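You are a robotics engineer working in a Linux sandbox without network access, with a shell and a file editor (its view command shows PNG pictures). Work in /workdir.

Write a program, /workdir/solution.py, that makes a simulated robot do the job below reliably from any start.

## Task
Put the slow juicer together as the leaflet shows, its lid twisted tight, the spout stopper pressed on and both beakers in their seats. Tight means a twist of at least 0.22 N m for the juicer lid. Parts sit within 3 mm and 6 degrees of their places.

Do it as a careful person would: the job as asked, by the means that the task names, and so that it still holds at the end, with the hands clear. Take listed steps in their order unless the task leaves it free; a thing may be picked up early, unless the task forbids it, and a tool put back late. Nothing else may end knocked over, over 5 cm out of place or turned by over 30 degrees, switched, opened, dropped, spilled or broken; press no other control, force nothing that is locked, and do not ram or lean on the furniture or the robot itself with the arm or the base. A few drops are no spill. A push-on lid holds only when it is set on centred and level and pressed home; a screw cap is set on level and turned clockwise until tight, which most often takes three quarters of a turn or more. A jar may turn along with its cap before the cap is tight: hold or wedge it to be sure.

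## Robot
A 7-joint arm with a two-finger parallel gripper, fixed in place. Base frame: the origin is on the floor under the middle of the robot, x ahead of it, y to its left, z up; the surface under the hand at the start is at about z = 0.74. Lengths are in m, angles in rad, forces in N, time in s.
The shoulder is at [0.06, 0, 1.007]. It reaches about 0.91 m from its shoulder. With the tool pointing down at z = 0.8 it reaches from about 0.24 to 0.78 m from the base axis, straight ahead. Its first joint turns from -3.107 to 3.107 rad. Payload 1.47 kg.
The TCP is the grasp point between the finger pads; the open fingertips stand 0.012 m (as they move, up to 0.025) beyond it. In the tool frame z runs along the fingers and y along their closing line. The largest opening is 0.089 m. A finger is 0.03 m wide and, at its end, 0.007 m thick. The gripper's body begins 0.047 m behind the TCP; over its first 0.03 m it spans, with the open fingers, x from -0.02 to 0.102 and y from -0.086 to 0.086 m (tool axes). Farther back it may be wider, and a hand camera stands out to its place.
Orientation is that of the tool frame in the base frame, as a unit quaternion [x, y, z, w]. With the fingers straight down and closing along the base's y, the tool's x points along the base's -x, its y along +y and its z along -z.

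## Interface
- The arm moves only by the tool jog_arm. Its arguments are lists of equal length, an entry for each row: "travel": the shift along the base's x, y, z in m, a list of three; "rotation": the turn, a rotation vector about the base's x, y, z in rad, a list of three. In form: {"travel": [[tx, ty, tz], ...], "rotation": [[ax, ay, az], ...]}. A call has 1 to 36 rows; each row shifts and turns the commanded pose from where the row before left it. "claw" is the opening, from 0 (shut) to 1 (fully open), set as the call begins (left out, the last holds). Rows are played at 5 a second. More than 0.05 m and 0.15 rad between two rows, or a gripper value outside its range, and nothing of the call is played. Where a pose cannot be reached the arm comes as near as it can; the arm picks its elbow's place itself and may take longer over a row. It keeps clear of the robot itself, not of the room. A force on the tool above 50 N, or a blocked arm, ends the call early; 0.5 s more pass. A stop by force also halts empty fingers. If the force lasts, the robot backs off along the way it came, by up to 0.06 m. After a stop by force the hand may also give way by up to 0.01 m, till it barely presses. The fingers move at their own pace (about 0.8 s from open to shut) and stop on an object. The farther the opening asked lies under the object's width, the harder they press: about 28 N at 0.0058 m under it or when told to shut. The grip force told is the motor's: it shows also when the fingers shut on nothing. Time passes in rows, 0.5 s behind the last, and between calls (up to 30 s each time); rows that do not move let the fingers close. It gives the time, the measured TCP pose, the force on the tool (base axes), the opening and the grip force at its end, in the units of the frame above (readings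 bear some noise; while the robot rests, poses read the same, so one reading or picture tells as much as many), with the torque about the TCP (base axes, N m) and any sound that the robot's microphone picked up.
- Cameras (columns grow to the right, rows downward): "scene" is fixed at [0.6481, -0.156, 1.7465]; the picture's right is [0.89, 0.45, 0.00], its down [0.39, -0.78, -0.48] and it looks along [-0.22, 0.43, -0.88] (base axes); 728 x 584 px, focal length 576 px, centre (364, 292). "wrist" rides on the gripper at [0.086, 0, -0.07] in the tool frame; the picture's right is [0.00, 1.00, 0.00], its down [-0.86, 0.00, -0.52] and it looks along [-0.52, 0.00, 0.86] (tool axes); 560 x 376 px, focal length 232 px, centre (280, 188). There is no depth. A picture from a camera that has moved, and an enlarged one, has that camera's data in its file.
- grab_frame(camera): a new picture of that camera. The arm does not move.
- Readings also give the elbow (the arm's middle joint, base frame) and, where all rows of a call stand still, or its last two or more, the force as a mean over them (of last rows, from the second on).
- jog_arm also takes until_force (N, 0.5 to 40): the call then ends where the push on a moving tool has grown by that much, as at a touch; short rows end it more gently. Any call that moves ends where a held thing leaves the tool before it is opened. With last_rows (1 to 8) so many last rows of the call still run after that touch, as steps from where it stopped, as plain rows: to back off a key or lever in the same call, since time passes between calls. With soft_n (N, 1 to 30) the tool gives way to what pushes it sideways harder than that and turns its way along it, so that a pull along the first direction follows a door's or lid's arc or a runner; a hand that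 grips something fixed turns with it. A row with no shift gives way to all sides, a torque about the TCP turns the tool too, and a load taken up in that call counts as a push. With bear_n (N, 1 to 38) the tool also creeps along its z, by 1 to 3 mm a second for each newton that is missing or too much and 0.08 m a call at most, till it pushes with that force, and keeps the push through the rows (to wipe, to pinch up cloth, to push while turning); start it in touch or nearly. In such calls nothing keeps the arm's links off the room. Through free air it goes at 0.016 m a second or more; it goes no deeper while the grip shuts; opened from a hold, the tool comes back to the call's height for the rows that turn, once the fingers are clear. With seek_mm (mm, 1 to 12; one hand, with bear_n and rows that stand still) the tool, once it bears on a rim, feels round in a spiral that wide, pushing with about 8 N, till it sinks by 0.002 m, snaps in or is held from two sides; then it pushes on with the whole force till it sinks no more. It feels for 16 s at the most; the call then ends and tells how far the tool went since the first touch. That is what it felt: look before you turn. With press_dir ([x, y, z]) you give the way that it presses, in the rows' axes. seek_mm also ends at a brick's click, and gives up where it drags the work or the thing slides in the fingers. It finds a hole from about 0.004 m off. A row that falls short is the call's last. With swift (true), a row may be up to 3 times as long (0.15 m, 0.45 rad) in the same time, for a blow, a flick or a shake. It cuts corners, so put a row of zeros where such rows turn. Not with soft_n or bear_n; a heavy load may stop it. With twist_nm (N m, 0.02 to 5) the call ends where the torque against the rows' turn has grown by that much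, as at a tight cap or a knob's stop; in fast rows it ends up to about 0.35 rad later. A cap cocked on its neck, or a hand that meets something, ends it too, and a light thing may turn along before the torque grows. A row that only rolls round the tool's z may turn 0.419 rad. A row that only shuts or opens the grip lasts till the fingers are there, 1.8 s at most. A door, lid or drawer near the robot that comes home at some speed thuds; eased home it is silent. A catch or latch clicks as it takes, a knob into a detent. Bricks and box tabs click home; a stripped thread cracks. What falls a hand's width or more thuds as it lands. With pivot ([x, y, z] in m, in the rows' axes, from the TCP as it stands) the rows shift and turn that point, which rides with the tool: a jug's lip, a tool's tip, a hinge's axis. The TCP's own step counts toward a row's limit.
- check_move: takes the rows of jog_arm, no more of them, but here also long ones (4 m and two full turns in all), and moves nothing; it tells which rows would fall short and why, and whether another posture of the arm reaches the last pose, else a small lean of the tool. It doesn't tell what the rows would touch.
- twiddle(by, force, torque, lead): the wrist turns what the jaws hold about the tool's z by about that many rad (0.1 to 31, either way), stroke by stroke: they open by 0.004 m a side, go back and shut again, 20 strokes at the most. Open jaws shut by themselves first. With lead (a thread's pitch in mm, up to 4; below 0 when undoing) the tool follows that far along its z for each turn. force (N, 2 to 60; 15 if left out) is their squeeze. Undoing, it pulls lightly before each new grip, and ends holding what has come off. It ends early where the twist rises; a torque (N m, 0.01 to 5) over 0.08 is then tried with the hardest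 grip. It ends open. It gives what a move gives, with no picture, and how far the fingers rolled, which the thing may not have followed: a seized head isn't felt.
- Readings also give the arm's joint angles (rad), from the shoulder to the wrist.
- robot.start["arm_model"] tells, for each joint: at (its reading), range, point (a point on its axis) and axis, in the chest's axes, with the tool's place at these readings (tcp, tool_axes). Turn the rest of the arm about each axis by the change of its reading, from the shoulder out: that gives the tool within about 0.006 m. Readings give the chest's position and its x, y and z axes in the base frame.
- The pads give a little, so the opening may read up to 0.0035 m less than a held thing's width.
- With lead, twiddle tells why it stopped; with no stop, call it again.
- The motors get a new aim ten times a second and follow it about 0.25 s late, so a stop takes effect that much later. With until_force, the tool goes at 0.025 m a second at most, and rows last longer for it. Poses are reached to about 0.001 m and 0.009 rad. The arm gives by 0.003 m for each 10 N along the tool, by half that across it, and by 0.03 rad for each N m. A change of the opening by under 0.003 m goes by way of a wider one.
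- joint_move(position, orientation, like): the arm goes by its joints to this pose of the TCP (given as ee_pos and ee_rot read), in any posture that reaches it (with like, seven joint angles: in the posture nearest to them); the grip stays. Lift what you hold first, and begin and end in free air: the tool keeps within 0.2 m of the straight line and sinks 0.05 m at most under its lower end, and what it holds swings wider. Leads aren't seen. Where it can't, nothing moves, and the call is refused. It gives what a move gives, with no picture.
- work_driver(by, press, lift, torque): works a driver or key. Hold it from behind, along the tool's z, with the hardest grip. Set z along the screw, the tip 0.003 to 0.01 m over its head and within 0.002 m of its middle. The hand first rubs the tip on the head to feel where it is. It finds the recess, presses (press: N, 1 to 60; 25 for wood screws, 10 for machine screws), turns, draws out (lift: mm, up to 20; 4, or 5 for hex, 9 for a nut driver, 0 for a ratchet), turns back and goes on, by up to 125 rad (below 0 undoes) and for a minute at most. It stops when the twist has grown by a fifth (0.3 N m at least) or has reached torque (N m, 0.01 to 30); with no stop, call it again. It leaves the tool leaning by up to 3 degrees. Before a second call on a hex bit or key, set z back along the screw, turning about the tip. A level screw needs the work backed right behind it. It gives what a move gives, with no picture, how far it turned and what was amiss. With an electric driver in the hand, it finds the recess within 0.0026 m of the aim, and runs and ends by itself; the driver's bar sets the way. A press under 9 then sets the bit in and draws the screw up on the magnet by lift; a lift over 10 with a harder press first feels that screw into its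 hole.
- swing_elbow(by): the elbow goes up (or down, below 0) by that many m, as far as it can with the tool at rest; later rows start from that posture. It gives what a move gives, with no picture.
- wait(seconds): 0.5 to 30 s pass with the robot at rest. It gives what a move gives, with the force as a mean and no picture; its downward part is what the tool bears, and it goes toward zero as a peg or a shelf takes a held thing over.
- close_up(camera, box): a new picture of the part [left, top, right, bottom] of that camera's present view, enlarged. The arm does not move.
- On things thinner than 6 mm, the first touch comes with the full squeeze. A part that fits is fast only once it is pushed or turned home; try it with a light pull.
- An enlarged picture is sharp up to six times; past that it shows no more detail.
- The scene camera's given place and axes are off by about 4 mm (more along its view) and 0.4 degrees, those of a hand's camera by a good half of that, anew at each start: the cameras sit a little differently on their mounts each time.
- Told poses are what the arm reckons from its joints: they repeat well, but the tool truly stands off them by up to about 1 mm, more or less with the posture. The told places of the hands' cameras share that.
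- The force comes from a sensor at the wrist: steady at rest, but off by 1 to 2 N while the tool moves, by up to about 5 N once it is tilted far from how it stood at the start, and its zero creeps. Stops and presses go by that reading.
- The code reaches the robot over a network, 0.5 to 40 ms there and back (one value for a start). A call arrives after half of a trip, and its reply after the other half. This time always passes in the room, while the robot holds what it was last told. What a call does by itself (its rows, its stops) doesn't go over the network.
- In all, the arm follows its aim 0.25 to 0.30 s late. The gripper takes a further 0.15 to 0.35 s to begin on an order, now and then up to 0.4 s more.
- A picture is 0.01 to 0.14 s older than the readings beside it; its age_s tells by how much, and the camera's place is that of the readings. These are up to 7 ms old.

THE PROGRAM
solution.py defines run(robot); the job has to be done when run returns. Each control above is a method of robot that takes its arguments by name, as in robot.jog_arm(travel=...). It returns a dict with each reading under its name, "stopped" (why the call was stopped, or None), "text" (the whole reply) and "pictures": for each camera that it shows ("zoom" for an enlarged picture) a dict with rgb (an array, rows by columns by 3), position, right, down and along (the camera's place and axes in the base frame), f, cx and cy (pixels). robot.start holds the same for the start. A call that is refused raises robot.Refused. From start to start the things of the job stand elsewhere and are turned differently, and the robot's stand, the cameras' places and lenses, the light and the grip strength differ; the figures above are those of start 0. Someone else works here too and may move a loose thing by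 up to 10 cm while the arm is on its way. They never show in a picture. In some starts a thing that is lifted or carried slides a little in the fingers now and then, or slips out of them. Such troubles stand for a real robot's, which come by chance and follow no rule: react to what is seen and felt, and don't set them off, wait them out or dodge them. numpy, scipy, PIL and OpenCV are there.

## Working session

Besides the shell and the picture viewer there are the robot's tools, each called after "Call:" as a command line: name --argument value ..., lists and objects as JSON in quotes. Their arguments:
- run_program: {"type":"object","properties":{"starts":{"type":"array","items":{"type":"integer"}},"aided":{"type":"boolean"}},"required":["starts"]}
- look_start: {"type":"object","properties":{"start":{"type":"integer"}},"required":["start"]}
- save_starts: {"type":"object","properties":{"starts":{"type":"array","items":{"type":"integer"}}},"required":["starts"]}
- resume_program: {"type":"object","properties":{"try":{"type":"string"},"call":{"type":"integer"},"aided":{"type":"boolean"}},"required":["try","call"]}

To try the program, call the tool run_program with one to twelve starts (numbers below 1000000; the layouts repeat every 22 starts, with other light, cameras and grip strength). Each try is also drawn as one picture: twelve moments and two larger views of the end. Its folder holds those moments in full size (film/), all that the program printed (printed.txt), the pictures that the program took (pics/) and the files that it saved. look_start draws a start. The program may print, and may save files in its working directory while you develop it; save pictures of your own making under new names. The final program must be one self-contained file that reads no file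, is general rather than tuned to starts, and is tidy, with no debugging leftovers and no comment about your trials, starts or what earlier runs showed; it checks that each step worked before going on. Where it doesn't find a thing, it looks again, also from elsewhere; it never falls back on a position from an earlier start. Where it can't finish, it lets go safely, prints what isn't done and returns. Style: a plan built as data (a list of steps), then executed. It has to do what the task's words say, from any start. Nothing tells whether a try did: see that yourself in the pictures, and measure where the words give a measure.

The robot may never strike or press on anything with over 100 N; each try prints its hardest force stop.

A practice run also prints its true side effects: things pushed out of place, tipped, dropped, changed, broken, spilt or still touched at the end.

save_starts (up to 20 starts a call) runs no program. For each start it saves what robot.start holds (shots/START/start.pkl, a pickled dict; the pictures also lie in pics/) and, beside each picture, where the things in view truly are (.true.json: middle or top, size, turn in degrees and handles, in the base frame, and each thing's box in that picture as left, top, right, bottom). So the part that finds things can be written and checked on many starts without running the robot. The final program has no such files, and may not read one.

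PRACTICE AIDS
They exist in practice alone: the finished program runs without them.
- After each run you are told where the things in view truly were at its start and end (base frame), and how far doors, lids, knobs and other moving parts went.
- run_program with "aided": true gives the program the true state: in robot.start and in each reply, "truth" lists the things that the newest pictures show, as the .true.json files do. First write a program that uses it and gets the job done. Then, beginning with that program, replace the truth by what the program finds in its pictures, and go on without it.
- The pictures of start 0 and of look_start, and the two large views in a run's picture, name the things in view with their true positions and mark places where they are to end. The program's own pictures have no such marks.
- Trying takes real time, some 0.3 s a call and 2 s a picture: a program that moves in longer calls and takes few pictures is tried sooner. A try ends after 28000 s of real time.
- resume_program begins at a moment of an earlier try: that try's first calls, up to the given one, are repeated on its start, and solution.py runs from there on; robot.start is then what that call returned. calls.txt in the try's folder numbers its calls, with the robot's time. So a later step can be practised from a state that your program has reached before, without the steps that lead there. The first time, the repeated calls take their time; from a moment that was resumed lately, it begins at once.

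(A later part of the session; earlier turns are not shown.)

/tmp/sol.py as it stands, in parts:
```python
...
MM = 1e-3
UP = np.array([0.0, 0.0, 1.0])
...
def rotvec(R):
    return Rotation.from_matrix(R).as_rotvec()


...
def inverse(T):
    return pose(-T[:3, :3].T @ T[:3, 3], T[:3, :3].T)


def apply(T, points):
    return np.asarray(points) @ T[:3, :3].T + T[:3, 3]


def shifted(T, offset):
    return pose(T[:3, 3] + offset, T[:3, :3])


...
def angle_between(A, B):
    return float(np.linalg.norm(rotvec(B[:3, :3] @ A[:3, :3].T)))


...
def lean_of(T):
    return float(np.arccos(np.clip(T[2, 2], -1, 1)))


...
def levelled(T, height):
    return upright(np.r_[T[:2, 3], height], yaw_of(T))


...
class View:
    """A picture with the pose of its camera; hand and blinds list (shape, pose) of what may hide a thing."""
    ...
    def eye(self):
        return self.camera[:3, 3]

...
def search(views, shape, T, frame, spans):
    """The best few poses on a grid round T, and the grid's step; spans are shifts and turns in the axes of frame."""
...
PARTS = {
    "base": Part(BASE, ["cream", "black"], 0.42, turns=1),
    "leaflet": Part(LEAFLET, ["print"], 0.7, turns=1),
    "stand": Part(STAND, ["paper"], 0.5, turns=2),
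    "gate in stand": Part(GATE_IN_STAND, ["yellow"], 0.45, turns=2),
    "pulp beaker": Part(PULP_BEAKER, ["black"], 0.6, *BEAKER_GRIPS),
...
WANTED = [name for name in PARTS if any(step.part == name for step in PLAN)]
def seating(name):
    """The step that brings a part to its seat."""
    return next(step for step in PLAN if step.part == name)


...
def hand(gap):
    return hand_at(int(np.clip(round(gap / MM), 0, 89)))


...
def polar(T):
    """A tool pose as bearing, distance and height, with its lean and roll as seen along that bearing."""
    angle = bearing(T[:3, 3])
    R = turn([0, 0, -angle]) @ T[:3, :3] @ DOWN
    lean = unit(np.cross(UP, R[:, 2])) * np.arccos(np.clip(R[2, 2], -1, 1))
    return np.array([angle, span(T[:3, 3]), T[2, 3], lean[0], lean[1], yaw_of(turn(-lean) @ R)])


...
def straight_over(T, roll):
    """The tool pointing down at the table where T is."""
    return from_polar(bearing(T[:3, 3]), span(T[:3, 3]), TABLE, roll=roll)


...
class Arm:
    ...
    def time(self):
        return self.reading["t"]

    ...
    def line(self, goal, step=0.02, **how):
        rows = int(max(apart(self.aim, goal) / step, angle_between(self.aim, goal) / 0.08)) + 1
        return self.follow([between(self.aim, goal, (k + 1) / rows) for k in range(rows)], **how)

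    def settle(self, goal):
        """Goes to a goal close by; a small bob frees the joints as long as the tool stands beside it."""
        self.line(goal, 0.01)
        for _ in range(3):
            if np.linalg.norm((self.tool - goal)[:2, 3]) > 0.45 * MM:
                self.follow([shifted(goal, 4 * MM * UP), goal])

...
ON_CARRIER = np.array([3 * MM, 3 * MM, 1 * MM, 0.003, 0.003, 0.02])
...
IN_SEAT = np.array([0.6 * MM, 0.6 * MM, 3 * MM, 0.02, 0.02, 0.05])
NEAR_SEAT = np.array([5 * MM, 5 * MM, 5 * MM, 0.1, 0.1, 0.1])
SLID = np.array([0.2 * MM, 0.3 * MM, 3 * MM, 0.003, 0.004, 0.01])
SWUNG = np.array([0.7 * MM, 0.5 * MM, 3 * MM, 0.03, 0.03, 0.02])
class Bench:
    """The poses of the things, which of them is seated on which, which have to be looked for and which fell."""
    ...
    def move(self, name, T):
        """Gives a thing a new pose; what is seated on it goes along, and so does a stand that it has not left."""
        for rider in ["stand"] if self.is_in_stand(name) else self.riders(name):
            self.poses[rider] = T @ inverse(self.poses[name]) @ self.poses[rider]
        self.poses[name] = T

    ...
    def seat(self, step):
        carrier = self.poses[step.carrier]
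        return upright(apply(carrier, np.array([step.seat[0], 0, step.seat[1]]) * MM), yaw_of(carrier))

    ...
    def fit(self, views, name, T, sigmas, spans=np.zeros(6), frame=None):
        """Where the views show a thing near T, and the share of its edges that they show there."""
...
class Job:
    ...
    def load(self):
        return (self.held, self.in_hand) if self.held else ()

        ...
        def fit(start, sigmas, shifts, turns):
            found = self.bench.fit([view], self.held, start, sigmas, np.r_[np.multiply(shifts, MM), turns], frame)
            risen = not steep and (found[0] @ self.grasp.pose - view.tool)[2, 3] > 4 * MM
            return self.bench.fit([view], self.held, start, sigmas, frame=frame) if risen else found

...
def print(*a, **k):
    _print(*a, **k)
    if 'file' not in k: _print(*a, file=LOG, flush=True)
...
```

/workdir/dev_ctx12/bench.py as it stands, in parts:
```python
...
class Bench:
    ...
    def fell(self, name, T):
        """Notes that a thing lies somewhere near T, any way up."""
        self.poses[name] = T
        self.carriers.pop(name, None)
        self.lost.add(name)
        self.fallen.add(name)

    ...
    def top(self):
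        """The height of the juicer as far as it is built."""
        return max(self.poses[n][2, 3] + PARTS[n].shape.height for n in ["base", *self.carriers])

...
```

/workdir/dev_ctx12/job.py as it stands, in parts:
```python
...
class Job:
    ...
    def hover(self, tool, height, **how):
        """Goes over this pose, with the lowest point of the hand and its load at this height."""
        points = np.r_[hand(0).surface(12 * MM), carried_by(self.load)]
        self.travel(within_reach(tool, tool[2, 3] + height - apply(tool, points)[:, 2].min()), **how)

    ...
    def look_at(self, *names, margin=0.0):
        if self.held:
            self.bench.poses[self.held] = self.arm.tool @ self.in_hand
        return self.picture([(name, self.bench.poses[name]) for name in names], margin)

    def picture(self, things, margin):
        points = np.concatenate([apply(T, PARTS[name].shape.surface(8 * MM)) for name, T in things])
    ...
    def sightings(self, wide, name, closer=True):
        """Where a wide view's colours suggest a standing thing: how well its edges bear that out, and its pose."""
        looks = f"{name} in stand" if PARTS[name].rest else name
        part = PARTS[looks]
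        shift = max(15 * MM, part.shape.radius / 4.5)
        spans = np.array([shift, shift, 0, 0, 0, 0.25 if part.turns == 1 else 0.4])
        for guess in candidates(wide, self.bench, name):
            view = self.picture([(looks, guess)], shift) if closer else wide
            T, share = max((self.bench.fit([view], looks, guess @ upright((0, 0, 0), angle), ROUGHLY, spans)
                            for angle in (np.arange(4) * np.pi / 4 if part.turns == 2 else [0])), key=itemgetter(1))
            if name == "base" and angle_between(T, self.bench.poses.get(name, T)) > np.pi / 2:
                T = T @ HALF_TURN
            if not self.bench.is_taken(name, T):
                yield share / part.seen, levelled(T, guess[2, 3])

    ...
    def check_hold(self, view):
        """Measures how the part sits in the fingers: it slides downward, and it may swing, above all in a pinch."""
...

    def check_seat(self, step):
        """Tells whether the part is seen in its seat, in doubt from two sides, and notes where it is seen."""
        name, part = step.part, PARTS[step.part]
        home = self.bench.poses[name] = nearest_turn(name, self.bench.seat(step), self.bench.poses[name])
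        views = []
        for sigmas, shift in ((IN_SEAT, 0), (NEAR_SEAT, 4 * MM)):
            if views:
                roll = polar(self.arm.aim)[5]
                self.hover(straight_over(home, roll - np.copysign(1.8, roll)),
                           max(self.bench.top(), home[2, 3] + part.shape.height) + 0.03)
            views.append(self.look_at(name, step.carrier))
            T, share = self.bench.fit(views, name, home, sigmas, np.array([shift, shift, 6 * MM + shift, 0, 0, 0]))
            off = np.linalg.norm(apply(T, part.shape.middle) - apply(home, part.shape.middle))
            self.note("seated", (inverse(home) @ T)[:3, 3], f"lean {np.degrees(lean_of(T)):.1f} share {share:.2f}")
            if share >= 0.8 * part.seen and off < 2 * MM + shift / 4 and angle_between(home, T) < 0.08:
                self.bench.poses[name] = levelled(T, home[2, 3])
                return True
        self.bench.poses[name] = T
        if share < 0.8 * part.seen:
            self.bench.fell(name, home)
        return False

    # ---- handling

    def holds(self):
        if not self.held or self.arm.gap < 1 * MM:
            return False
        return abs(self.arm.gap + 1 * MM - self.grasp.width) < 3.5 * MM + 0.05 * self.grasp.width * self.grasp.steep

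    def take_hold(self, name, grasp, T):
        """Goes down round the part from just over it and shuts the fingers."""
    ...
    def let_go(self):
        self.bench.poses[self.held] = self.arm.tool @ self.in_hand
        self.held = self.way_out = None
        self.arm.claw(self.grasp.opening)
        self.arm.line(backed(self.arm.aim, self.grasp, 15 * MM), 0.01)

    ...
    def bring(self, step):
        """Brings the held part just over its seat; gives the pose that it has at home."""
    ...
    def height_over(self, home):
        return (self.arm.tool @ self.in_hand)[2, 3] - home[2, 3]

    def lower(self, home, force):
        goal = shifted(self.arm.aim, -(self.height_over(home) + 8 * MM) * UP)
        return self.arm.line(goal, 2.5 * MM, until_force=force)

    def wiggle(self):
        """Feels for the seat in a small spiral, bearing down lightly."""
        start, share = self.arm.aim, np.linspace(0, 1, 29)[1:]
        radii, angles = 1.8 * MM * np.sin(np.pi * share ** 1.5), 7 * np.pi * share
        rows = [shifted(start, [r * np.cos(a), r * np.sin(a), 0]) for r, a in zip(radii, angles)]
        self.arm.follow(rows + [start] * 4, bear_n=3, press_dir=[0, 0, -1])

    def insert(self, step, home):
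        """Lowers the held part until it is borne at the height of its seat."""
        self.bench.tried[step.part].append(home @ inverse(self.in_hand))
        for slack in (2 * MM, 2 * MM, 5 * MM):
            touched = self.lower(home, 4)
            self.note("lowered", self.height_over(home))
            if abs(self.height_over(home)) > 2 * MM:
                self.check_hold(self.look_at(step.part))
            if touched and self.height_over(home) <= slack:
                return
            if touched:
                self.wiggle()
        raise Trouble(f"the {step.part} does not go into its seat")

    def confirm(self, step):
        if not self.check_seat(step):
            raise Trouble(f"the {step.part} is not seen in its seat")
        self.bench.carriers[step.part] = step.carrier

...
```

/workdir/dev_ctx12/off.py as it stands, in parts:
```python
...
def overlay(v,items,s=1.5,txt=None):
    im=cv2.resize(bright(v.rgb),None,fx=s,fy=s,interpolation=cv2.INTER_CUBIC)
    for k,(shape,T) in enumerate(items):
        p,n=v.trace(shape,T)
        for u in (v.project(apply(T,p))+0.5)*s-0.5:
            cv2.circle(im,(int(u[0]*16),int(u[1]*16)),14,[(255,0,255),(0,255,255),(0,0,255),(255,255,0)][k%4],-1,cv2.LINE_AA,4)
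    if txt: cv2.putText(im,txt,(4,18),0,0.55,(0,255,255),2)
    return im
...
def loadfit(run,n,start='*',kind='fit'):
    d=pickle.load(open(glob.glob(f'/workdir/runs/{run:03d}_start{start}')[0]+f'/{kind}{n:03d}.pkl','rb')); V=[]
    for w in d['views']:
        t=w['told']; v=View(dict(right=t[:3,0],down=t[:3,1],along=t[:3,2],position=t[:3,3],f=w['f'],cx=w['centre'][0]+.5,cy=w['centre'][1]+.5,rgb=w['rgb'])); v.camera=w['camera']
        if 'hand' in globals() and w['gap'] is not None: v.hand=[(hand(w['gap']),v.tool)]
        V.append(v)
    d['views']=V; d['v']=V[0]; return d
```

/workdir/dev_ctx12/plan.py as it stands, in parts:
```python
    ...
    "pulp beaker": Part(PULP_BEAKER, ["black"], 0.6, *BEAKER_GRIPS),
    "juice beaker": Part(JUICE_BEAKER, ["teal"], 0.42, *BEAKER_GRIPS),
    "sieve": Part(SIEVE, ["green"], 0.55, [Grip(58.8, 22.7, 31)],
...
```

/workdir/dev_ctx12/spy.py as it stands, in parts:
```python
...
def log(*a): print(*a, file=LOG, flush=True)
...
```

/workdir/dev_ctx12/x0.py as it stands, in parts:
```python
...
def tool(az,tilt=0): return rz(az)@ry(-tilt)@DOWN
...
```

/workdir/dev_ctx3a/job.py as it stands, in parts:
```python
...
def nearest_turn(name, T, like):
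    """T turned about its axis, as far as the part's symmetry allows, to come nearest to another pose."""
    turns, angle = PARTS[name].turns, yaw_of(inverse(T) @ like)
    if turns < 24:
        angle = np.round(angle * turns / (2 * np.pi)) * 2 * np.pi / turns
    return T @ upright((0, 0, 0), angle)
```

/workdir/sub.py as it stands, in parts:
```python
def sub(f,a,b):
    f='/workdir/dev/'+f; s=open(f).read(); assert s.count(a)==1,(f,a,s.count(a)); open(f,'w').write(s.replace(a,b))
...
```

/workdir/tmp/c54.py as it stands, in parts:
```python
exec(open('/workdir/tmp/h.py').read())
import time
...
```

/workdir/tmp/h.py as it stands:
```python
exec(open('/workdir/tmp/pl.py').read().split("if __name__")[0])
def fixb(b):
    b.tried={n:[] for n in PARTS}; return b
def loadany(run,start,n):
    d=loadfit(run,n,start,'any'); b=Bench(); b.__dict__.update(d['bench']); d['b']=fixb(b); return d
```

View /workdir/tmp/f118.png

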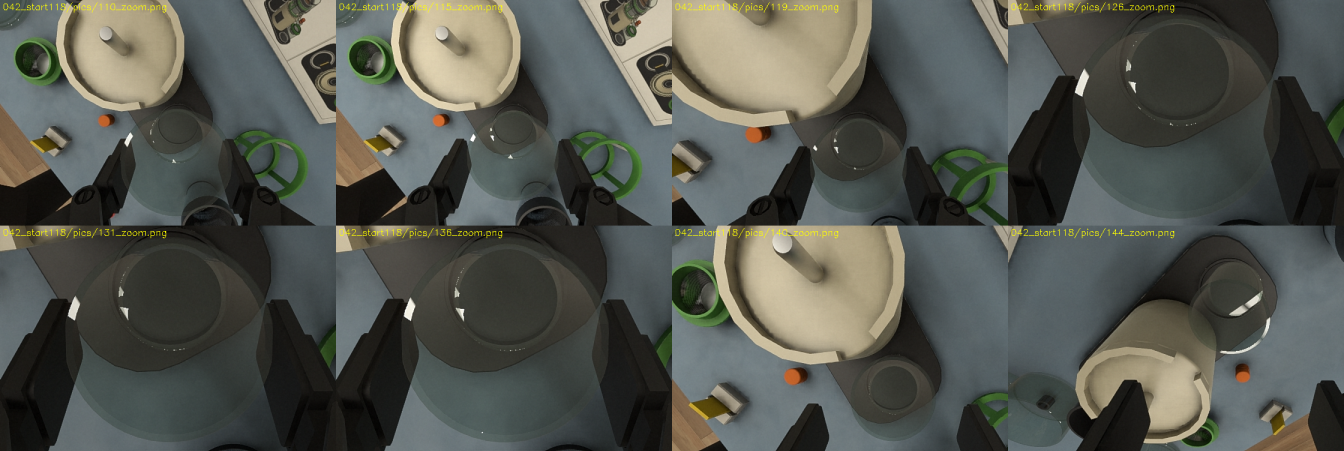

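```bash
cd /workdir; cat > tmp/s118.py <<'E'
exec(open('/workdir/tmp/h.py').read())
from PIL import Image
st=pickle.load(open('runs/043_start118/state5.pkl','rb')); b=Bench(); b.__dict__.update(st['bench']); corr=st['corr']
def view(n,gap):
    j=json.load(open(f'runs/042_start118/pics/{n}_zoom.json')); j['rgb']=np.array(Image.open(f'runs/042_start118/pics/{n}_zoom.png').convert('RGB'))
    v=View(j,corr); v.hand=[(hand(gap),v.tool)]; return v
name='juice beaker'; step=seating(name); part=PARTS[name]
V=[view(140,.085),view(144,.085)]
T,s=b.fit(V,'base',b.poses['base'],ON_CARRIER,np.array([2*MM,2*MM,0,0,0,.05])); print('base',T[:3,3]*1000,s); b.move('base',T)
home=b.poses[name]=b.seat(step)
def rep(tag,T,s):
    print(tag,'share %.2f'%s,'foot',(T[:3,3]-home[:3,3])*1000,'mid',(apply(T,part.shape.middle)-apply(home,part.shape.middle))*1000,'lean %.1f'%np.degrees(lean_of(T)))
rep('first',*b.fit(V[:1],name,home,IN_SEAT,np.array([0,0,6*MM,0,0,0])))
T2,s=b.fit(V,name,home,NEAR_SEAT,np.array([4*MM,4*MM,10*MM,0,0,0])); rep('second',T2,s)
T3,s=b.fit(V,name,home,NEAR_SEAT,np.array([5*MM,5*MM,4*MM,.08,.08,0])); rep('tilts',T3,s)
T4,s=b.fit(V,name,T3,NEAR_SEAT); rep('again',T4,s)
rep('one view tilts',*b.fit(V[:1],name,home,NEAR_SEAT,np.array([5*MM,5*MM,4*MM,.08,.08,0])))
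rep('in seat 2',*b.fit(V,name,home,IN_SEAT))
cv2.imwrite('tmp/o118.png',np.hstack([overlay(v,[(part.shape,home),(part.shape,T4)],1.4) for v in V]))
for n in (110,115,119,126,131,136):
    v=view(n,.0712); print(n,v.tool[:3,3]*1000)
E
python tmp/s118.py
```

```text
base [410.01 537.81 739.71] 0.639716625213623
first share 0.46 foot [ 0.08 -0.36  4.46] mid [ 0.22 -0.26  4.46] lean 0.2
second share 0.37 foot [0.67 0.28 6.04] mid [0.77 0.48 6.04] lean 0.3
tilts share 0.47 foot [ 0.6  -4.64  2.56] mid [ 0.51 -2.12  2.48] lean 3.6
again share 0.48 foot [ 0.7  -4.89  2.16] mid [ 0.51 -2.22  2.08] lean 3.8
one view tilts share 0.57 foot [ 0.55 -4.31  3.51] mid [ 0.5  -2.12  3.45] lean 3.1
in seat 2 share 0.29 foot [-0.06 -0.06  1.56] mid [ 0.15 -0.    1.56] lean 0.3
110 [484.14 451.07 909.45]
115 [484.06 451.69 908.88]
119 [483.95 453.02 845.7 ]
126 [484.54 450.63 837.43]
131 [484.38 451.28 837.39]
136 [484.31 451.58 837.29]
```

View /workdir/tmp/o118.png

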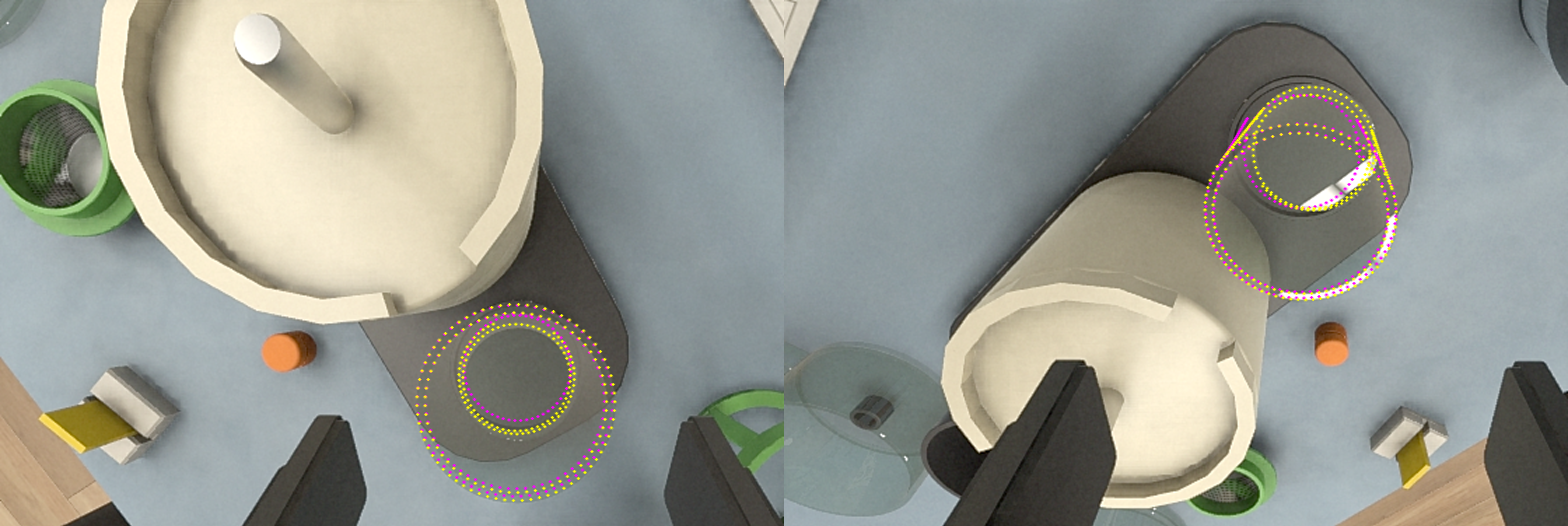

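```bash
cd /workdir; cat dev/spy.py | sed -n 25,69p; cat > tmp/sr.py <<'E'
import re,glob,numpy as np,collections
pat=re.compile(r'fit(\d+) (.+?) (\d\.\d\d) d (\[.*?\]) (\[.*?\]) at (\[.*?\]) [\d.]+s err (\[.*?\]) tilt (\d+)/([\d.]+)')
v=lambda s:np.array([float(x) for x in s.strip('[]').split()])
first=collections.defaultdict(list); second=[]
for f in sorted(glob.glob('runs/0[1-4]*/log.txt')):
    if int(f[5:8])<21: continue
    L=open(f).read().split('\n'); last=None; prevseat=-99
    for i,l in enumerate(L):
        m=pat.search(l)
        if m: last=m
        if 'seated' in l and last:
            nxt=L[i+1]
            if i-prevseat<8 and not any(x.startswith(('==','set in','tight','press')) for x in L[prevseat:i]): second.append((f[5:-8],last[1],last[2],l.strip(),last[7],last[8],nxt[:50]))
            else: first[last[2]].append((np.abs(v(last[4])),np.linalg.norm(v(last[5])),float(last[3])))
            prevseat=i
for k,r in first.items(): print(k,len(r),'d95',np.percentile([np.linalg.norm(x[0]) for x in r],[50,95]).round(1),'ang',np.percentile([x[1] for x in r],[50,95]).round(1),'share',np.percentile([x[2] for x in r],[5,50]).round(2))
for s in second: print(*s)
import pickle; pickle.dump(second,open('tmp/second.pkl','wb'))
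E
python tmp/sr.py
```

```text
def _note(self, *a): log('   ', *[x * 1e3 if isinstance(x, np.ndarray) and abs(x).max() < 1.0 else round(x * 1e3, 2) if isinstance(x, float) else x for x in a])
Job.note = _note
_fit = Bench.fit
def _spyfit(self, views, name, T, sigmas, spans=np.zeros(6), frame=None):
    t = time.time(); T2, share = _fit(self, views, name, T, sigmas, spans, frame); LAST['fit'] += 1
    fr = T if frame is None else frame; d = inverse(fr) @ T2 @ inverse(T) @ fr
    e = LAST['truth'].get(name.split(' in ')[0]); tr = ''
    f1 = lambda a: '[' + ' '.join(f'{x:.1f}' for x in a) + ']'
    if e: tr = f"err {f1((apply(T2, PARTS[name].shape.middle) - e['centre']) * 1e3)} tilt {e['tilt']}/{np.degrees(lean_of(T2)):.1f}" + (f" yaw {e['yaw']}/{np.degrees(yaw_of(T2)):.1f}" if PARTS[name].turns < 24 else '')
    log(f"  fit{LAST['fit']} {name} {share:.2f} d", f1(d[:3, 3] * 1e3), f1(np.degrees(rotvec(d[:3, :3]))), 'at', f1((T2[:3, 3] - TABLE * UP) * 1e3), f'{time.time()-t:.1f}s', tr)
    v = views[-1]
    im = np.ascontiguousarray(np.clip(255 * (v.rgb / np.percentile(v.rgb, 99.5)) ** 0.7, 0, 255).astype(np.uint8)[..., ::-1])
    p, _ = v.trace(PARTS[name].shape, T2)
    for u in v.project(apply(T2, p)): cv2.circle(im, (int(u[0] * 16), int(u[1] * 16)), 12, (255, 0, 255), -1, cv2.LINE_AA, 4)
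    cv2.putText(im, f"{LAST['fit']} {name} {share:.2f}", (4, 16), 0, 0.5, (0, 255, 255), 1)
    cv2.imwrite(f"fit{LAST['fit']:03d}.jpg", im, [cv2.IMWRITE_JPEG_QUALITY, 88])
    pickle.dump(dict(views=[dict(rgb=v.rgb.astype(np.uint8), told=v.told, camera=v.camera, f=v.f, centre=v.centre, gap=LAST.get('gap')) for v in views], name=name, T=T, T2=T2, share=share, sigmas=sigmas, spans=spans, frame=frame, poses=dict(self.poses), truth=LAST['truth']), open(f"fit{LAST['fit']:03d}.pkl", 'wb'))
    return T2, share
Bench.fit = _spyfit
_look = Arm.look
def _spylook(self, points=None):
    v = _look(self, points); LAST['gap'] = self.gap
    if points is None: pickle.dump(dict(views=[dict(rgb=v.rgb.astype(np.uint8), told=v.told, camera=v.camera, f=v.f, centre=v.centre, gap=self.gap)], truth=LAST['truth']), open(f"wide{LAST['n']:03d}.pkl", 'wb')); log(f"  wide{LAST['n']:03d}")
    return v
Arm.look = _spylook
def _pack(v): return dict(rgb=v.rgb.astype(np.uint8), told=v.told, camera=v.camera, f=v.f, centre=v.centre, gap=LAST.get('gap'))
_any = any_pose
def any_pose(views, bench, name, middle, spread):
    t = time.time(); Bench.fit = _fit
    try: merit, T = _any(views, bench, name, middle, spread)
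    finally: Bench.fit = _spyfit
    LAST['fit'] += 1; e = LAST['truth'].get(name.split(' in ')[0]); tr = ''
    if T is None: log(f"  any{LAST['fit']:03d} {name} nothing at", (middle * 1e3).round())
    else:
        if e: tr = f"err {((apply(T, PARTS[name].shape.middle) - e['centre']) * 1e3).round(1)} true tilt {e['tilt']}"
        log(f"  any{LAST['fit']:03d} {name} merit {merit:.2f} at {((apply(T, PARTS[name].shape.middle) - TABLE * UP) * 1e3).round()} tilt {np.degrees(lean_of(T)):.1f} {time.time() - t:.0f}s {tr}")
    pickle.dump(dict(views=[_pack(v) for v in views], name=name, middle=middle, spread=spread, T2=np.eye(4) if T is None else T, share=merit, bench=bench.__dict__, truth=LAST['truth']), open(f"any{LAST['fit']:03d}.pkl", 'wb'))
    return merit, T
def _bnote(self, name, share):
    if share > 0.06: log(f"    review {name} {share:.2f}")
Bench.note = _bnote
_overview = Arm.overview
def _spyoverview(self):
    v = _overview(self); cv2.imwrite(f"scene{LAST['n']:03d}.jpg", v.rgb[..., ::-1].astype(np.uint8), [cv2.IMWRITE_JPEG_QUALITY, 92]); return v
Arm.overview = _spyoverview
pulp beaker 83 d95 [0.5 0.8] ang [0.4 0.6] share [0.67 0.76]
juice beaker 81 d95 [0.5 0.8] ang [0.2 0.4] share [0.58 0.67]
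sieve 76 d95 [0.5 0.8] ang [0.3 0.6] share [0.73 0.77]
bowl 67 d95 [0.5 0.9] ang [0.3 0.5] share [0.47 0.52]
stopper 62 d95 [0.7 1.7] ang [0.1 0.3] share [0.51 0.8 ]
gate 60 d95 [0.7 2.5] ang [0.5 0.8] share [0.58 0.8 ]
ring 60 d95 [1.1 1.8] ang [0.1 0.2] share [0.63 0.81]
cage 55 d95 [0.6 1. ] ang [0.1 0.2] share [0.67 0.71]
basket 54 d95 [0.6 1. ] ang [0.2 0.4] share [0.73 0.83]
auger 50 d95 [0.5 1.3] ang [0.4 0.9] share [0.53 0.72]
lid 66 d95 [0.5 1. ] ang [0.1 0.3] share [0.54 0.59]
hopper 30 d95 [0.8 1.3] ang [0.2 0.5] share [0.67 0.78]
pusher 28 d95 [0.3 0.6] ang [0.4 0.6] share [0.67 0.8 ]
025_start55 130 gate seated [-0.65  0.77  1.46] lean 0.4 share 0.84 [0.1 -1.7 1.0] 0 == 10 set in ring call 353 804.2 1869
025_start56 84 stopper seated [ 1.3  -0.38  1.89] lean 1.3 share 0.73 [0.7 -0.9 0.6] 0 == 9 set in gate call 175 323.3 696
025_start60 123 ring seated [ 2.14  0.55 -0.34] lean 1.4 share 0.71 [-1.0 0.7 0.0] 180 == 11 set in cage call 334 740.1 1683
026_start62 132 auger seated [-0.45  0.74 -1.96] lean 0.6 share 0.66 [1.0 -2.1 -1.5] 0 == 14 set in lid call 342 612.4 1308
027_start69 173 gate seated [ 0.63 -0.71 -1.03] lean 0.7 share 0.62 [1.3 -1.1 -1.2] 180 The juicer is put together.
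028_start74 172 ring seated [2.29 0.07 0.44] lean 1.7 share 0.73 [-0.4 -0.7 0.7] 0 The juicer is put together.
031_start85 167 hopper seated [0.17 3.69 0.83] lean 0.6 share 0.53 [0.1 -0.5 -0.1] 0 set in hopper: the hopper is not seen in its seat
035_start98 111 gate seated [-0.22 -0.55 -0.99] lean 0.4 share 0.72 [1.6 0.3 -0.7] 0 == 10 set in ring call 257 463.0 662
036_start100 86 stopper seated [0.29 0.21 0.34] lean 0.7 share 0.67 [0.2 -0.3 0.1] 0 == 9 set in gate call 195 316.2 522
036_start54 92 stopper seated [-0.01  0.67  0.96] lean 1.3 share 0.65 [-0.8 0.5 0.5] 0 == 9 set in gate call 213 399.9 701
036_start54 102 gate seated [-0.23  0.25  0.28] lean 1.1 share 0.67 [-1.5 0.9 0.1] 0 == 10 set in ring call 241 439.7 753
041_start113 52 pulp beaker seated [-0.94  1.28  4.04] lean 1.0 share 0.45 [0.2 -3.2 2.1] 4 set in pulp beaker: the pulp beaker is not seen in
```

```bash
cd /workdir; cat > tmp/s118b.py <<'E'
exec(open('/workdir/tmp/s118.py').read().split("rep('first'")[0])
d=loadfit(43,47,118); ih0=inverse(d['v'].tool)@d['T']; print(ih0, d['frame'])
fr0=inverse(d['v'].tool)@d['frame']
ih=ih0
for n in (110,115,119,126,131,136):
    v=view(n,.0712); T=v.tool@ih; frame=v.tool@fr0; frame[:3,:3]=d['frame'][:3,:3]
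    out=[]
    for tag,sig,sp in (('slid',SLID,(0,0,.035,0,0,0)),('swung',SWUNG,(.002,0,.012,0,.15,0)),('swung+',SWUNG,(.003,0,.016,0,.15,0))):
        T2,s=b.fit([v],name,T,sig,np.array(sp),frame); e=inverse(frame)@T2@inverse(v.tool@ih0)@frame; out.append((T2,s))
        print(n,tag,'%.2f'%s,e[:3,3]*1000,np.degrees(rotvec(e[:3,:3])),'foot',(T2[:3,3]-home[:3,3])*1000)
    doubt=.12+angle_between(T,out[1][0]); T2,s=out[1] if out[1][1]>out[0][1]+doubt else out[0]
    ih=inverse(v.tool)@T2
E
python tmp/s118b.py
```

```text
base [410.01 537.81 739.71] 0.639716625213623
[[ 0.91 -0.    0.41 -0.02]
 [-0.   -1.    0.    0.  ]
 [ 0.41 -0.   -0.91  0.07]
 [ 0.    0.    0.    1.  ]] [[-0.21  0.98  0.    0.48]
 [ 0.98  0.21  0.    0.45]
 [ 0.    0.   -1.    0.91]
 [ 0.    0.    0.    1.  ]]
110 slid 0.48 [ 0.12 -0.13  1.75] [ 0.02  0.09 -0.06] foot [ 0.48 -0.9  86.81]
110 swung 0.61 [ 0.37 -0.22  1.1 ] [ 0.08  0.35 -0.15] foot [ 0.2  -0.4  87.49]
110 swung+ 0.61 [ 0.37 -0.22  1.1 ] [ 0.08  0.35 -0.15] foot [ 0.2  -0.4  87.49]
115 slid 0.33 [ 0.42 -0.19 13.04] [ 0.1   0.38 -0.13] foot [ 0.58  0.39 74.97]
115 swung 0.40 [ 1.14 -0.11 11.96] [-0.13  0.58 -0.11] foot [ 0.72  1.4  76.08]
115 swung+ 0.51 [-2.78 -0.11 17.2 ] [-0.33  1.02 -0.16] foot [ 1.68 -1.87 70.91]
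119 slid 0.44 [ 0.46 -0.16 12.03] [ 0.13  0.38 -0.13] foot [ 0.58  1.76 12.8 ]
119 swung 0.49 [-2.33 -0.12 20.16] [-0.05 -2.   -0.14] foot [ 2.04 -3.66  4.42]
119 swung+ 0.67 [-3.18 -0.16 21.08] [-0.16 -1.15 -0.18] foot [ 2.09 -3.49  3.58]
126 slid 0.32 [ 0.35 -0.16 10.96] [ 0.11  0.3  -0.09] foot [ 0.78 -1.13  5.57]
126 swung 0.68 [-0.96 -0.18 12.77] [-0.58 -1.64 -0.19] foot [ 2.32 -4.48  3.56]
126 swung+ 0.68 [-0.96 -0.18 12.77] [-0.58 -1.64 -0.19] foot [ 2.32 -4.48  3.56]
131 slid 0.55 [-0.96 -0.23 12.5 ] [-0.58 -1.75 -0.2 ] foot [ 1.96 -3.8   3.78]
131 swung 0.67 [-1.05 -0.24 12.63] [-0.59 -2.29 -0.21] foot [ 2.12 -4.51  3.61]
131 swung+ 0.67 [-1.05 -0.24 12.63] [-0.59 -2.29 -0.21] foot [ 2.12 -4.51  3.61]
136 slid 0.56 [-0.99 -0.23 12.44] [-0.58 -1.85 -0.2 ] foot [ 1.95 -3.64  3.74]
136 swung 0.69 [-1.08 -0.24 12.58] [-0.58 -2.5  -0.21] foot [ 2.13 -4.49  3.55]
136 swung+ 0.69 [-1.08 -0.24 12.58] [-0.58 -2.5  -0.21] foot [ 2.13 -4.49  3.55]
```

```bash
cd /workdir; cat > tmp/e1.py <<'E'
from sub import *
s=open('dev/job.py').read()
a=s.index('    def check_seat(self, step):'); b=s.index('    # ---- handling')
new='''    def check_seat(self, step, doubt=False):
        """Tells whether the part is seen in its seat, and notes where it is seen.

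        In doubt it is looked at from two sides, and its edges are also tried tilted, as if it sat on the seat's rim.
        """
        name, part = step.part, PARTS[step.part]
        home = self.bench.poses[name] = nearest_turn(name, self.bench.seat(step), self.bench.poses[name])
        axis = np.array([np.zeros(3), part.shape.middle])

        def is_near(T, slack):
            off = np.linalg.norm(apply(T, axis) - apply(home, axis), axis=1).max()
            self.note("seated", (inverse(home) @ T)[:3, 3], f"lean {np.degrees(lean_of(T)):.1f} share {share:.2f}")
            return off < slack and angle_between(home, T) < 0.08

        views = [self.look_at(name, step.carrier)]
        T, share = self.bench.fit(views, name, home, IN_SEAT, 6 * MM * np.eye(6)[2])
        if not is_near(T, 2 * MM) or share < part.seen or doubt:
            roll = polar(self.arm.aim)[5]
            self.hover(straight_over(home, roll - np.copysign(1.8, roll)),
                       max(self.bench.top(), home[2, 3] + part.shape.height) + 0.03)
            views.append(self.look_at(name, step.carrier))
            T, share = max((self.bench.fit(views, name, home, NEAR_SEAT, spans) for spans in BESIDE_SEAT), key=SHARE)
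        seen, seated = share >= 0.8 * part.seen, is_near(T, 3 * MM)
        self.bench.poses[name] = levelled(T, home[2, 3]) if seated else T
        if not seen:
            self.bench.fell(name, home)
        return seen and seated

'''.replace("key=SHARE","key=itemgetter(1)").replace("""            T, share = max((self.bench.fit(views, name, home, NEAR_SEAT, spans) for spans in BESIDE_SEAT), key=itemgetter(1))
""","""            fits = [self.bench.fit(views, name, home, NEAR_SEAT, spans) for spans in ROUND_SEAT]
            T, share = max(fits, key=itemgetter(1))
""")
open('dev/job.py','w').write(s[:a]+new+s[b:])
sub('dev/bench.py','SLID = ','ROUND_SEAT = np.array([[4 * MM, 4 * MM, 10 * MM, 0, 0, 0], [6 * MM, 6 * MM, 3 * MM, 0.08, 0.08, 0]])\nSLID = ')
sub('dev/job.py','''        """Lowers the held part until it is borne at the height of its seat."""
        self.bench.tried[step.part].append(home @ inverse(self.in_hand))
        for slack in (2 * MM, 2 * MM, 5 * MM):
            touched = self.lower(home, 4)
            self.note("lowered", self.height_over(home))
            if abs(self.height_over(home)) > 2 * MM:
                self.check_hold(self.look_at(step.part))
            if touched and self.height_over(home) <= slack:
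                return
            if touched:
                self.wiggle()
''','''        """Lowers the held part until it is borne at the height of its seat; tells whether that was felt at once.

        Where it stops short, it is aimed anew if it is seen to have shifted in the fingers, or else wiggled.
        """
        rise = step.entry * MM + 5 * MM
        self.bench.tried[step.part].append(home @ inverse(self.in_hand))
        for slack in (2 * MM, 2 * MM, 2 * MM, 5 * MM):
            touched = self.lower(home, 4)
            self.note("lowered", self.height_over(home))
            plain = abs(self.height_over(home)) <= 2 * MM
            if not plain:
                self.check_hold(self.look_at(step.part))
            if touched and self.height_over(home) <= slack:
                return plain
            if np.linalg.norm((self.arm.tool @ self.in_hand - home)[:2, 3]) > 2.5 * MM:
                self.arm.line(shifted(self.arm.aim, max(rise - self.height_over(home), 0) * UP), 5 * MM)
                self.arm.settle(shifted(home, rise * UP) @ inverse(self.in_hand))
                self.way_out = self.arm.aim
            elif touched:
                self.wiggle()
''')
sub('dev/job.py','''    def confirm(self, step):
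        if not self.check_seat(step):''','''    def confirm(self, step, doubt=False):
        if not self.check_seat(step, doubt):''')
sub('dev/job.py','''        if self.held:
            self.insert(step, self.bring(step))
            self.let_go()
        self.confirm(step)
''','''        felt = bool(self.held) and self.insert(step, self.bring(step))
        if self.held:
            self.let_go()
        self.confirm(step, doubt=not felt)
''')
E
PYTHONPATH=. python tmp/e1.py; cat > tmp/rp.py <<'E'
exec(open('/workdir/tmp/h.py').read())
for rs,n,name,*rest in pickle.load(open('tmp/second.pkl','rb')):
    run,start=rs.split('_start'); d=loadfit(int(run),int(n),start); b=Bench(); b.poses=d['poses']; b.lost=set(WANTED)-set(b.poses)
    home=d['T']; part=PARTS[name]; out=[]; t=time.time()
    for sp in ROUND_SEAT:
        T,s=b.fit(d['views'],name,home,NEAR_SEAT,sp); axis=np.array([np.zeros(3),part.shape.middle])
        out.append('%.2f off %.1f ang %.1f'%(s,1e3*np.linalg.norm(apply(T,axis)-apply(home,axis),axis=1).max(),np.degrees(angle_between(T,home))))
    print(rs,name,len(d['views']),' | '.join(out),'true tilt',rest[2],'%.0fs'%(time.time()-t))
exec(open('/workdir/tmp/s118.py').read().split("rep('first'")[0].split('\n',1)[1])
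for sp in ROUND_SEAT: rep('118',*b.fit(V,name,home,NEAR_SEAT,sp))
E
python tmp/rp.py
```

```text
Traceback (most recent call last):
  File "/workdir/tmp/e1.py", line 37, in <module>
    sub('dev/bench.py','SLID = ','ROUND_SEAT = np.array([[4 * MM, 4 * MM, 10 * MM, 0, 0, 0], [6 * MM, 6 * MM, 3 * MM, 0.08, 0.08, 0]])\nSLID = ')
    ~~~^^^^^^^^^^^^^^^^^^^^^^^^^^^^^^^^^^^^^^^^^^^^^^^^^^^^^^^^^^^^^^^^^^^^^^^^^^^^^^^^^^^^^^^^^^^^^^^^^^^^^^^^^^^^^^^^^^^^^^^^^^^^^^^^^^^^^^^^^^
  File "/workdir/sub.py", line 2, in sub
    f='/workdir/dev/'+f; s=open(f).read(); assert s.count(a)==1,(f,a,s.count(a)); open(f,'w').write(s.replace(a,b))
                           ~~~~^^^
FileNotFoundError: [Errno 2] No such file or directory: '/workdir/dev/dev/bench.py'
Traceback (most recent call last):
  File "/workdir/tmp/rp.py", line 5, in <module>
    for sp in ROUND_SEAT:
              ^^^^^^^^^^
NameError: name 'ROUND_SEAT' is not defined
```

```bash
cd /workdir; cmp solution.py tmp/final_c.py && echo same; cat tmp/e1.py; diff -r dev dev_ctx12 | head -150
```

```text
same
from sub import *
s=open('dev/job.py').read()
a=s.index('    def check_seat(self, step):'); b=s.index('    # ---- handling')
new='''    def check_seat(self, step, doubt=False):
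        """Tells whether the part is seen in its seat, and notes where it is seen.

        In doubt it is looked at from two sides, and its edges are also tried tilted, as if it sat on the seat's rim.
        """
        name, part = step.part, PARTS[step.part]
        home = self.bench.poses[name] = nearest_turn(name, self.bench.seat(step), self.bench.poses[name])
        axis = np.array([np.zeros(3), part.shape.middle])

        def is_near(T, slack):
            off = np.linalg.norm(apply(T, axis) - apply(home, axis), axis=1).max()
            self.note("seated", (inverse(home) @ T)[:3, 3], f"lean {np.degrees(lean_of(T)):.1f} share {share:.2f}")
            return off < slack and angle_between(home, T) < 0.08

        views = [self.look_at(name, step.carrier)]
        T, share = self.bench.fit(views, name, home, IN_SEAT, 6 * MM * np.eye(6)[2])
        if not is_near(T, 2 * MM) or share < part.seen or doubt:
            roll = polar(self.arm.aim)[5]
            self.hover(straight_over(home, roll - np.copysign(1.8, roll)),
                       max(self.bench.top(), home[2, 3] + part.shape.height) + 0.03)
            views.append(self.look_at(name, step.carrier))
            T, share = max((self.bench.fit(views, name, home, NEAR_SEAT, spans) for spans in BESIDE_SEAT), key=SHARE)
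        seen, seated = share >= 0.8 * part.seen, is_near(T, 3 * MM)
        self.bench.poses[name] = levelled(T, home[2, 3]) if seated else T
        if not seen:
            self.bench.fell(name, home)
        return seen and seated

'''.replace("key=SHARE","key=itemgetter(1)").replace("""            T, share = max((self.bench.fit(views, name, home, NEAR_SEAT, spans) for spans in BESIDE_SEAT), key=itemgetter(1))
""","""            fits = [self.bench.fit(views, name, home, NEAR_SEAT, spans) for spans in ROUND_SEAT]
            T, share = max(fits, key=itemgetter(1))
""")
open('dev/job.py','w').write(s[:a]+new+s[b:])
sub('dev/bench.py','SLID = ','ROUND_SEAT = np.array([[4 * MM, 4 * MM, 10 * MM, 0, 0, 0], [6 * MM, 6 * MM, 3 * MM, 0.08, 0.08, 0]])\nSLID = ')
sub('dev/job.py','''        """Lowers the held part until it is borne at the height of its seat."""
        self.bench.tried[step.part].append(home @ inverse(self.in_hand))
        for slack in (2 * MM, 2 * MM, 5 * MM):
            touched = self.lower(home, 4)
            self.note("lowered", self.height_over(home))
            if abs(self.height_over(home)) > 2 * MM:
                self.check_hold(self.look_at(step.part))
            if touched and self.height_over(home) <= slack:
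                return
            if touched:
                self.wiggle()
''','''        """Lowers the held part until it is borne at the height of its seat; tells whether that was felt at once.

        Where it stops short, it is aimed anew if it is seen to have shifted in the fingers, or else wiggled.
        """
        rise = step.entry * MM + 5 * MM
        self.bench.tried[step.part].append(home @ inverse(self.in_hand))
        for slack in (2 * MM, 2 * MM, 2 * MM, 5 * MM):
            touched = self.lower(home, 4)
            self.note("lowered", self.height_over(home))
            plain = abs(self.height_over(home)) <= 2 * MM
            if not plain:
                self.check_hold(self.look_at(step.part))
            if touched and self.height_over(home) <= slack:
                return plain
            if np.linalg.norm((self.arm.tool @ self.in_hand - home)[:2, 3]) > 2.5 * MM:
                self.arm.line(shifted(self.arm.aim, max(rise - self.height_over(home), 0) * UP), 5 * MM)
                self.arm.settle(shifted(home, rise * UP) @ inverse(self.in_hand))
                self.way_out = self.arm.aim
            elif touched:
                self.wiggle()
''')
sub('dev/job.py','''    def confirm(self, step):
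        if not self.check_seat(step):''','''    def confirm(self, step, doubt=False):
        if not self.check_seat(step, doubt):''')
sub('dev/job.py','''        if self.held:
            self.insert(step, self.bring(step))
            self.let_go()
        self.confirm(step)
''','''        felt = bool(self.held) and self.insert(step, self.bring(step))
        if self.held:
            self.let_go()
        self.confirm(step, doubt=not felt)
''')
diff -r dev/job.py dev_ctx12/job.py
193,197c193,194
<     def check_seat(self, step, doubt=False):
<         """Tells whether the part is seen in its seat, and notes where it is seen.
< 
<         In doubt it is looked at from two sides, and its edges are also tried tilted, as if it sat on the seat's rim.
<         """
---
>     def check_seat(self, step):
>         """Tells whether the part is seen in its seat, in doubt from two sides, and notes where it is seen."""
200,212c197,202
<         axis = np.array([np.zeros(3), part.shape.middle])
< 
<         def is_near(T, slack):
<             off = np.linalg.norm(apply(T, axis) - apply(home, axis), axis=1).max()
<             self.note("seated", (inverse(home) @ T)[:3, 3], f"lean {np.degrees(lean_of(T)):.1f} share {share:.2f}")
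<             return off < slack and angle_between(home, T) < 0.08
< 
<         views = [self.look_at(name, step.carrier)]
<         T, share = self.bench.fit(views, name, home, IN_SEAT, 6 * MM * np.eye(6)[2])
<         if not is_near(T, 2 * MM) or share < part.seen or doubt:
<             roll = polar(self.arm.aim)[5]
<             self.hover(straight_over(home, roll - np.copysign(1.8, roll)),
<                        max(self.bench.top(), home[2, 3] + part.shape.height) + 0.03)
---
>         views = []
>         for sigmas, shift in ((IN_SEAT, 0), (NEAR_SEAT, 4 * MM)):
>             if views:
>                 roll = polar(self.arm.aim)[5]
>                 self.hover(straight_over(home, roll - np.copysign(1.8, roll)),
>                            max(self.bench.top(), home[2, 3] + part.shape.height) + 0.03)
214,218c204,211
<             fits = [self.bench.fit(views, name, home, NEAR_SEAT, spans) for spans in ROUND_SEAT]
<             T, share = max(fits, key=itemgetter(1))
<         seen, seated = share >= 0.8 * part.seen, is_near(T, 3 * MM)
<         self.bench.poses[name] = levelled(T, home[2, 3]) if seated else T
<         if not seen:
---
>             T, share = self.bench.fit(views, name, home, sigmas, np.array([shift, shift, 6 * MM + shift, 0, 0, 0]))
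>             off = np.linalg.norm(apply(T, part.shape.middle) - apply(home, part.shape.middle))
>             self.note("seated", (inverse(home) @ T)[:3, 3], f"lean {np.degrees(lean_of(T)):.1f} share {share:.2f}")
>             if share >= 0.8 * part.seen and off < 2 * MM + shift / 4 and angle_between(home, T) < 0.08:
>                 self.bench.poses[name] = levelled(T, home[2, 3])
>                 return True
>         self.bench.poses[name] = T
>         if share < 0.8 * part.seen:
220c213
<         return seen and seated
---
>         return False
```

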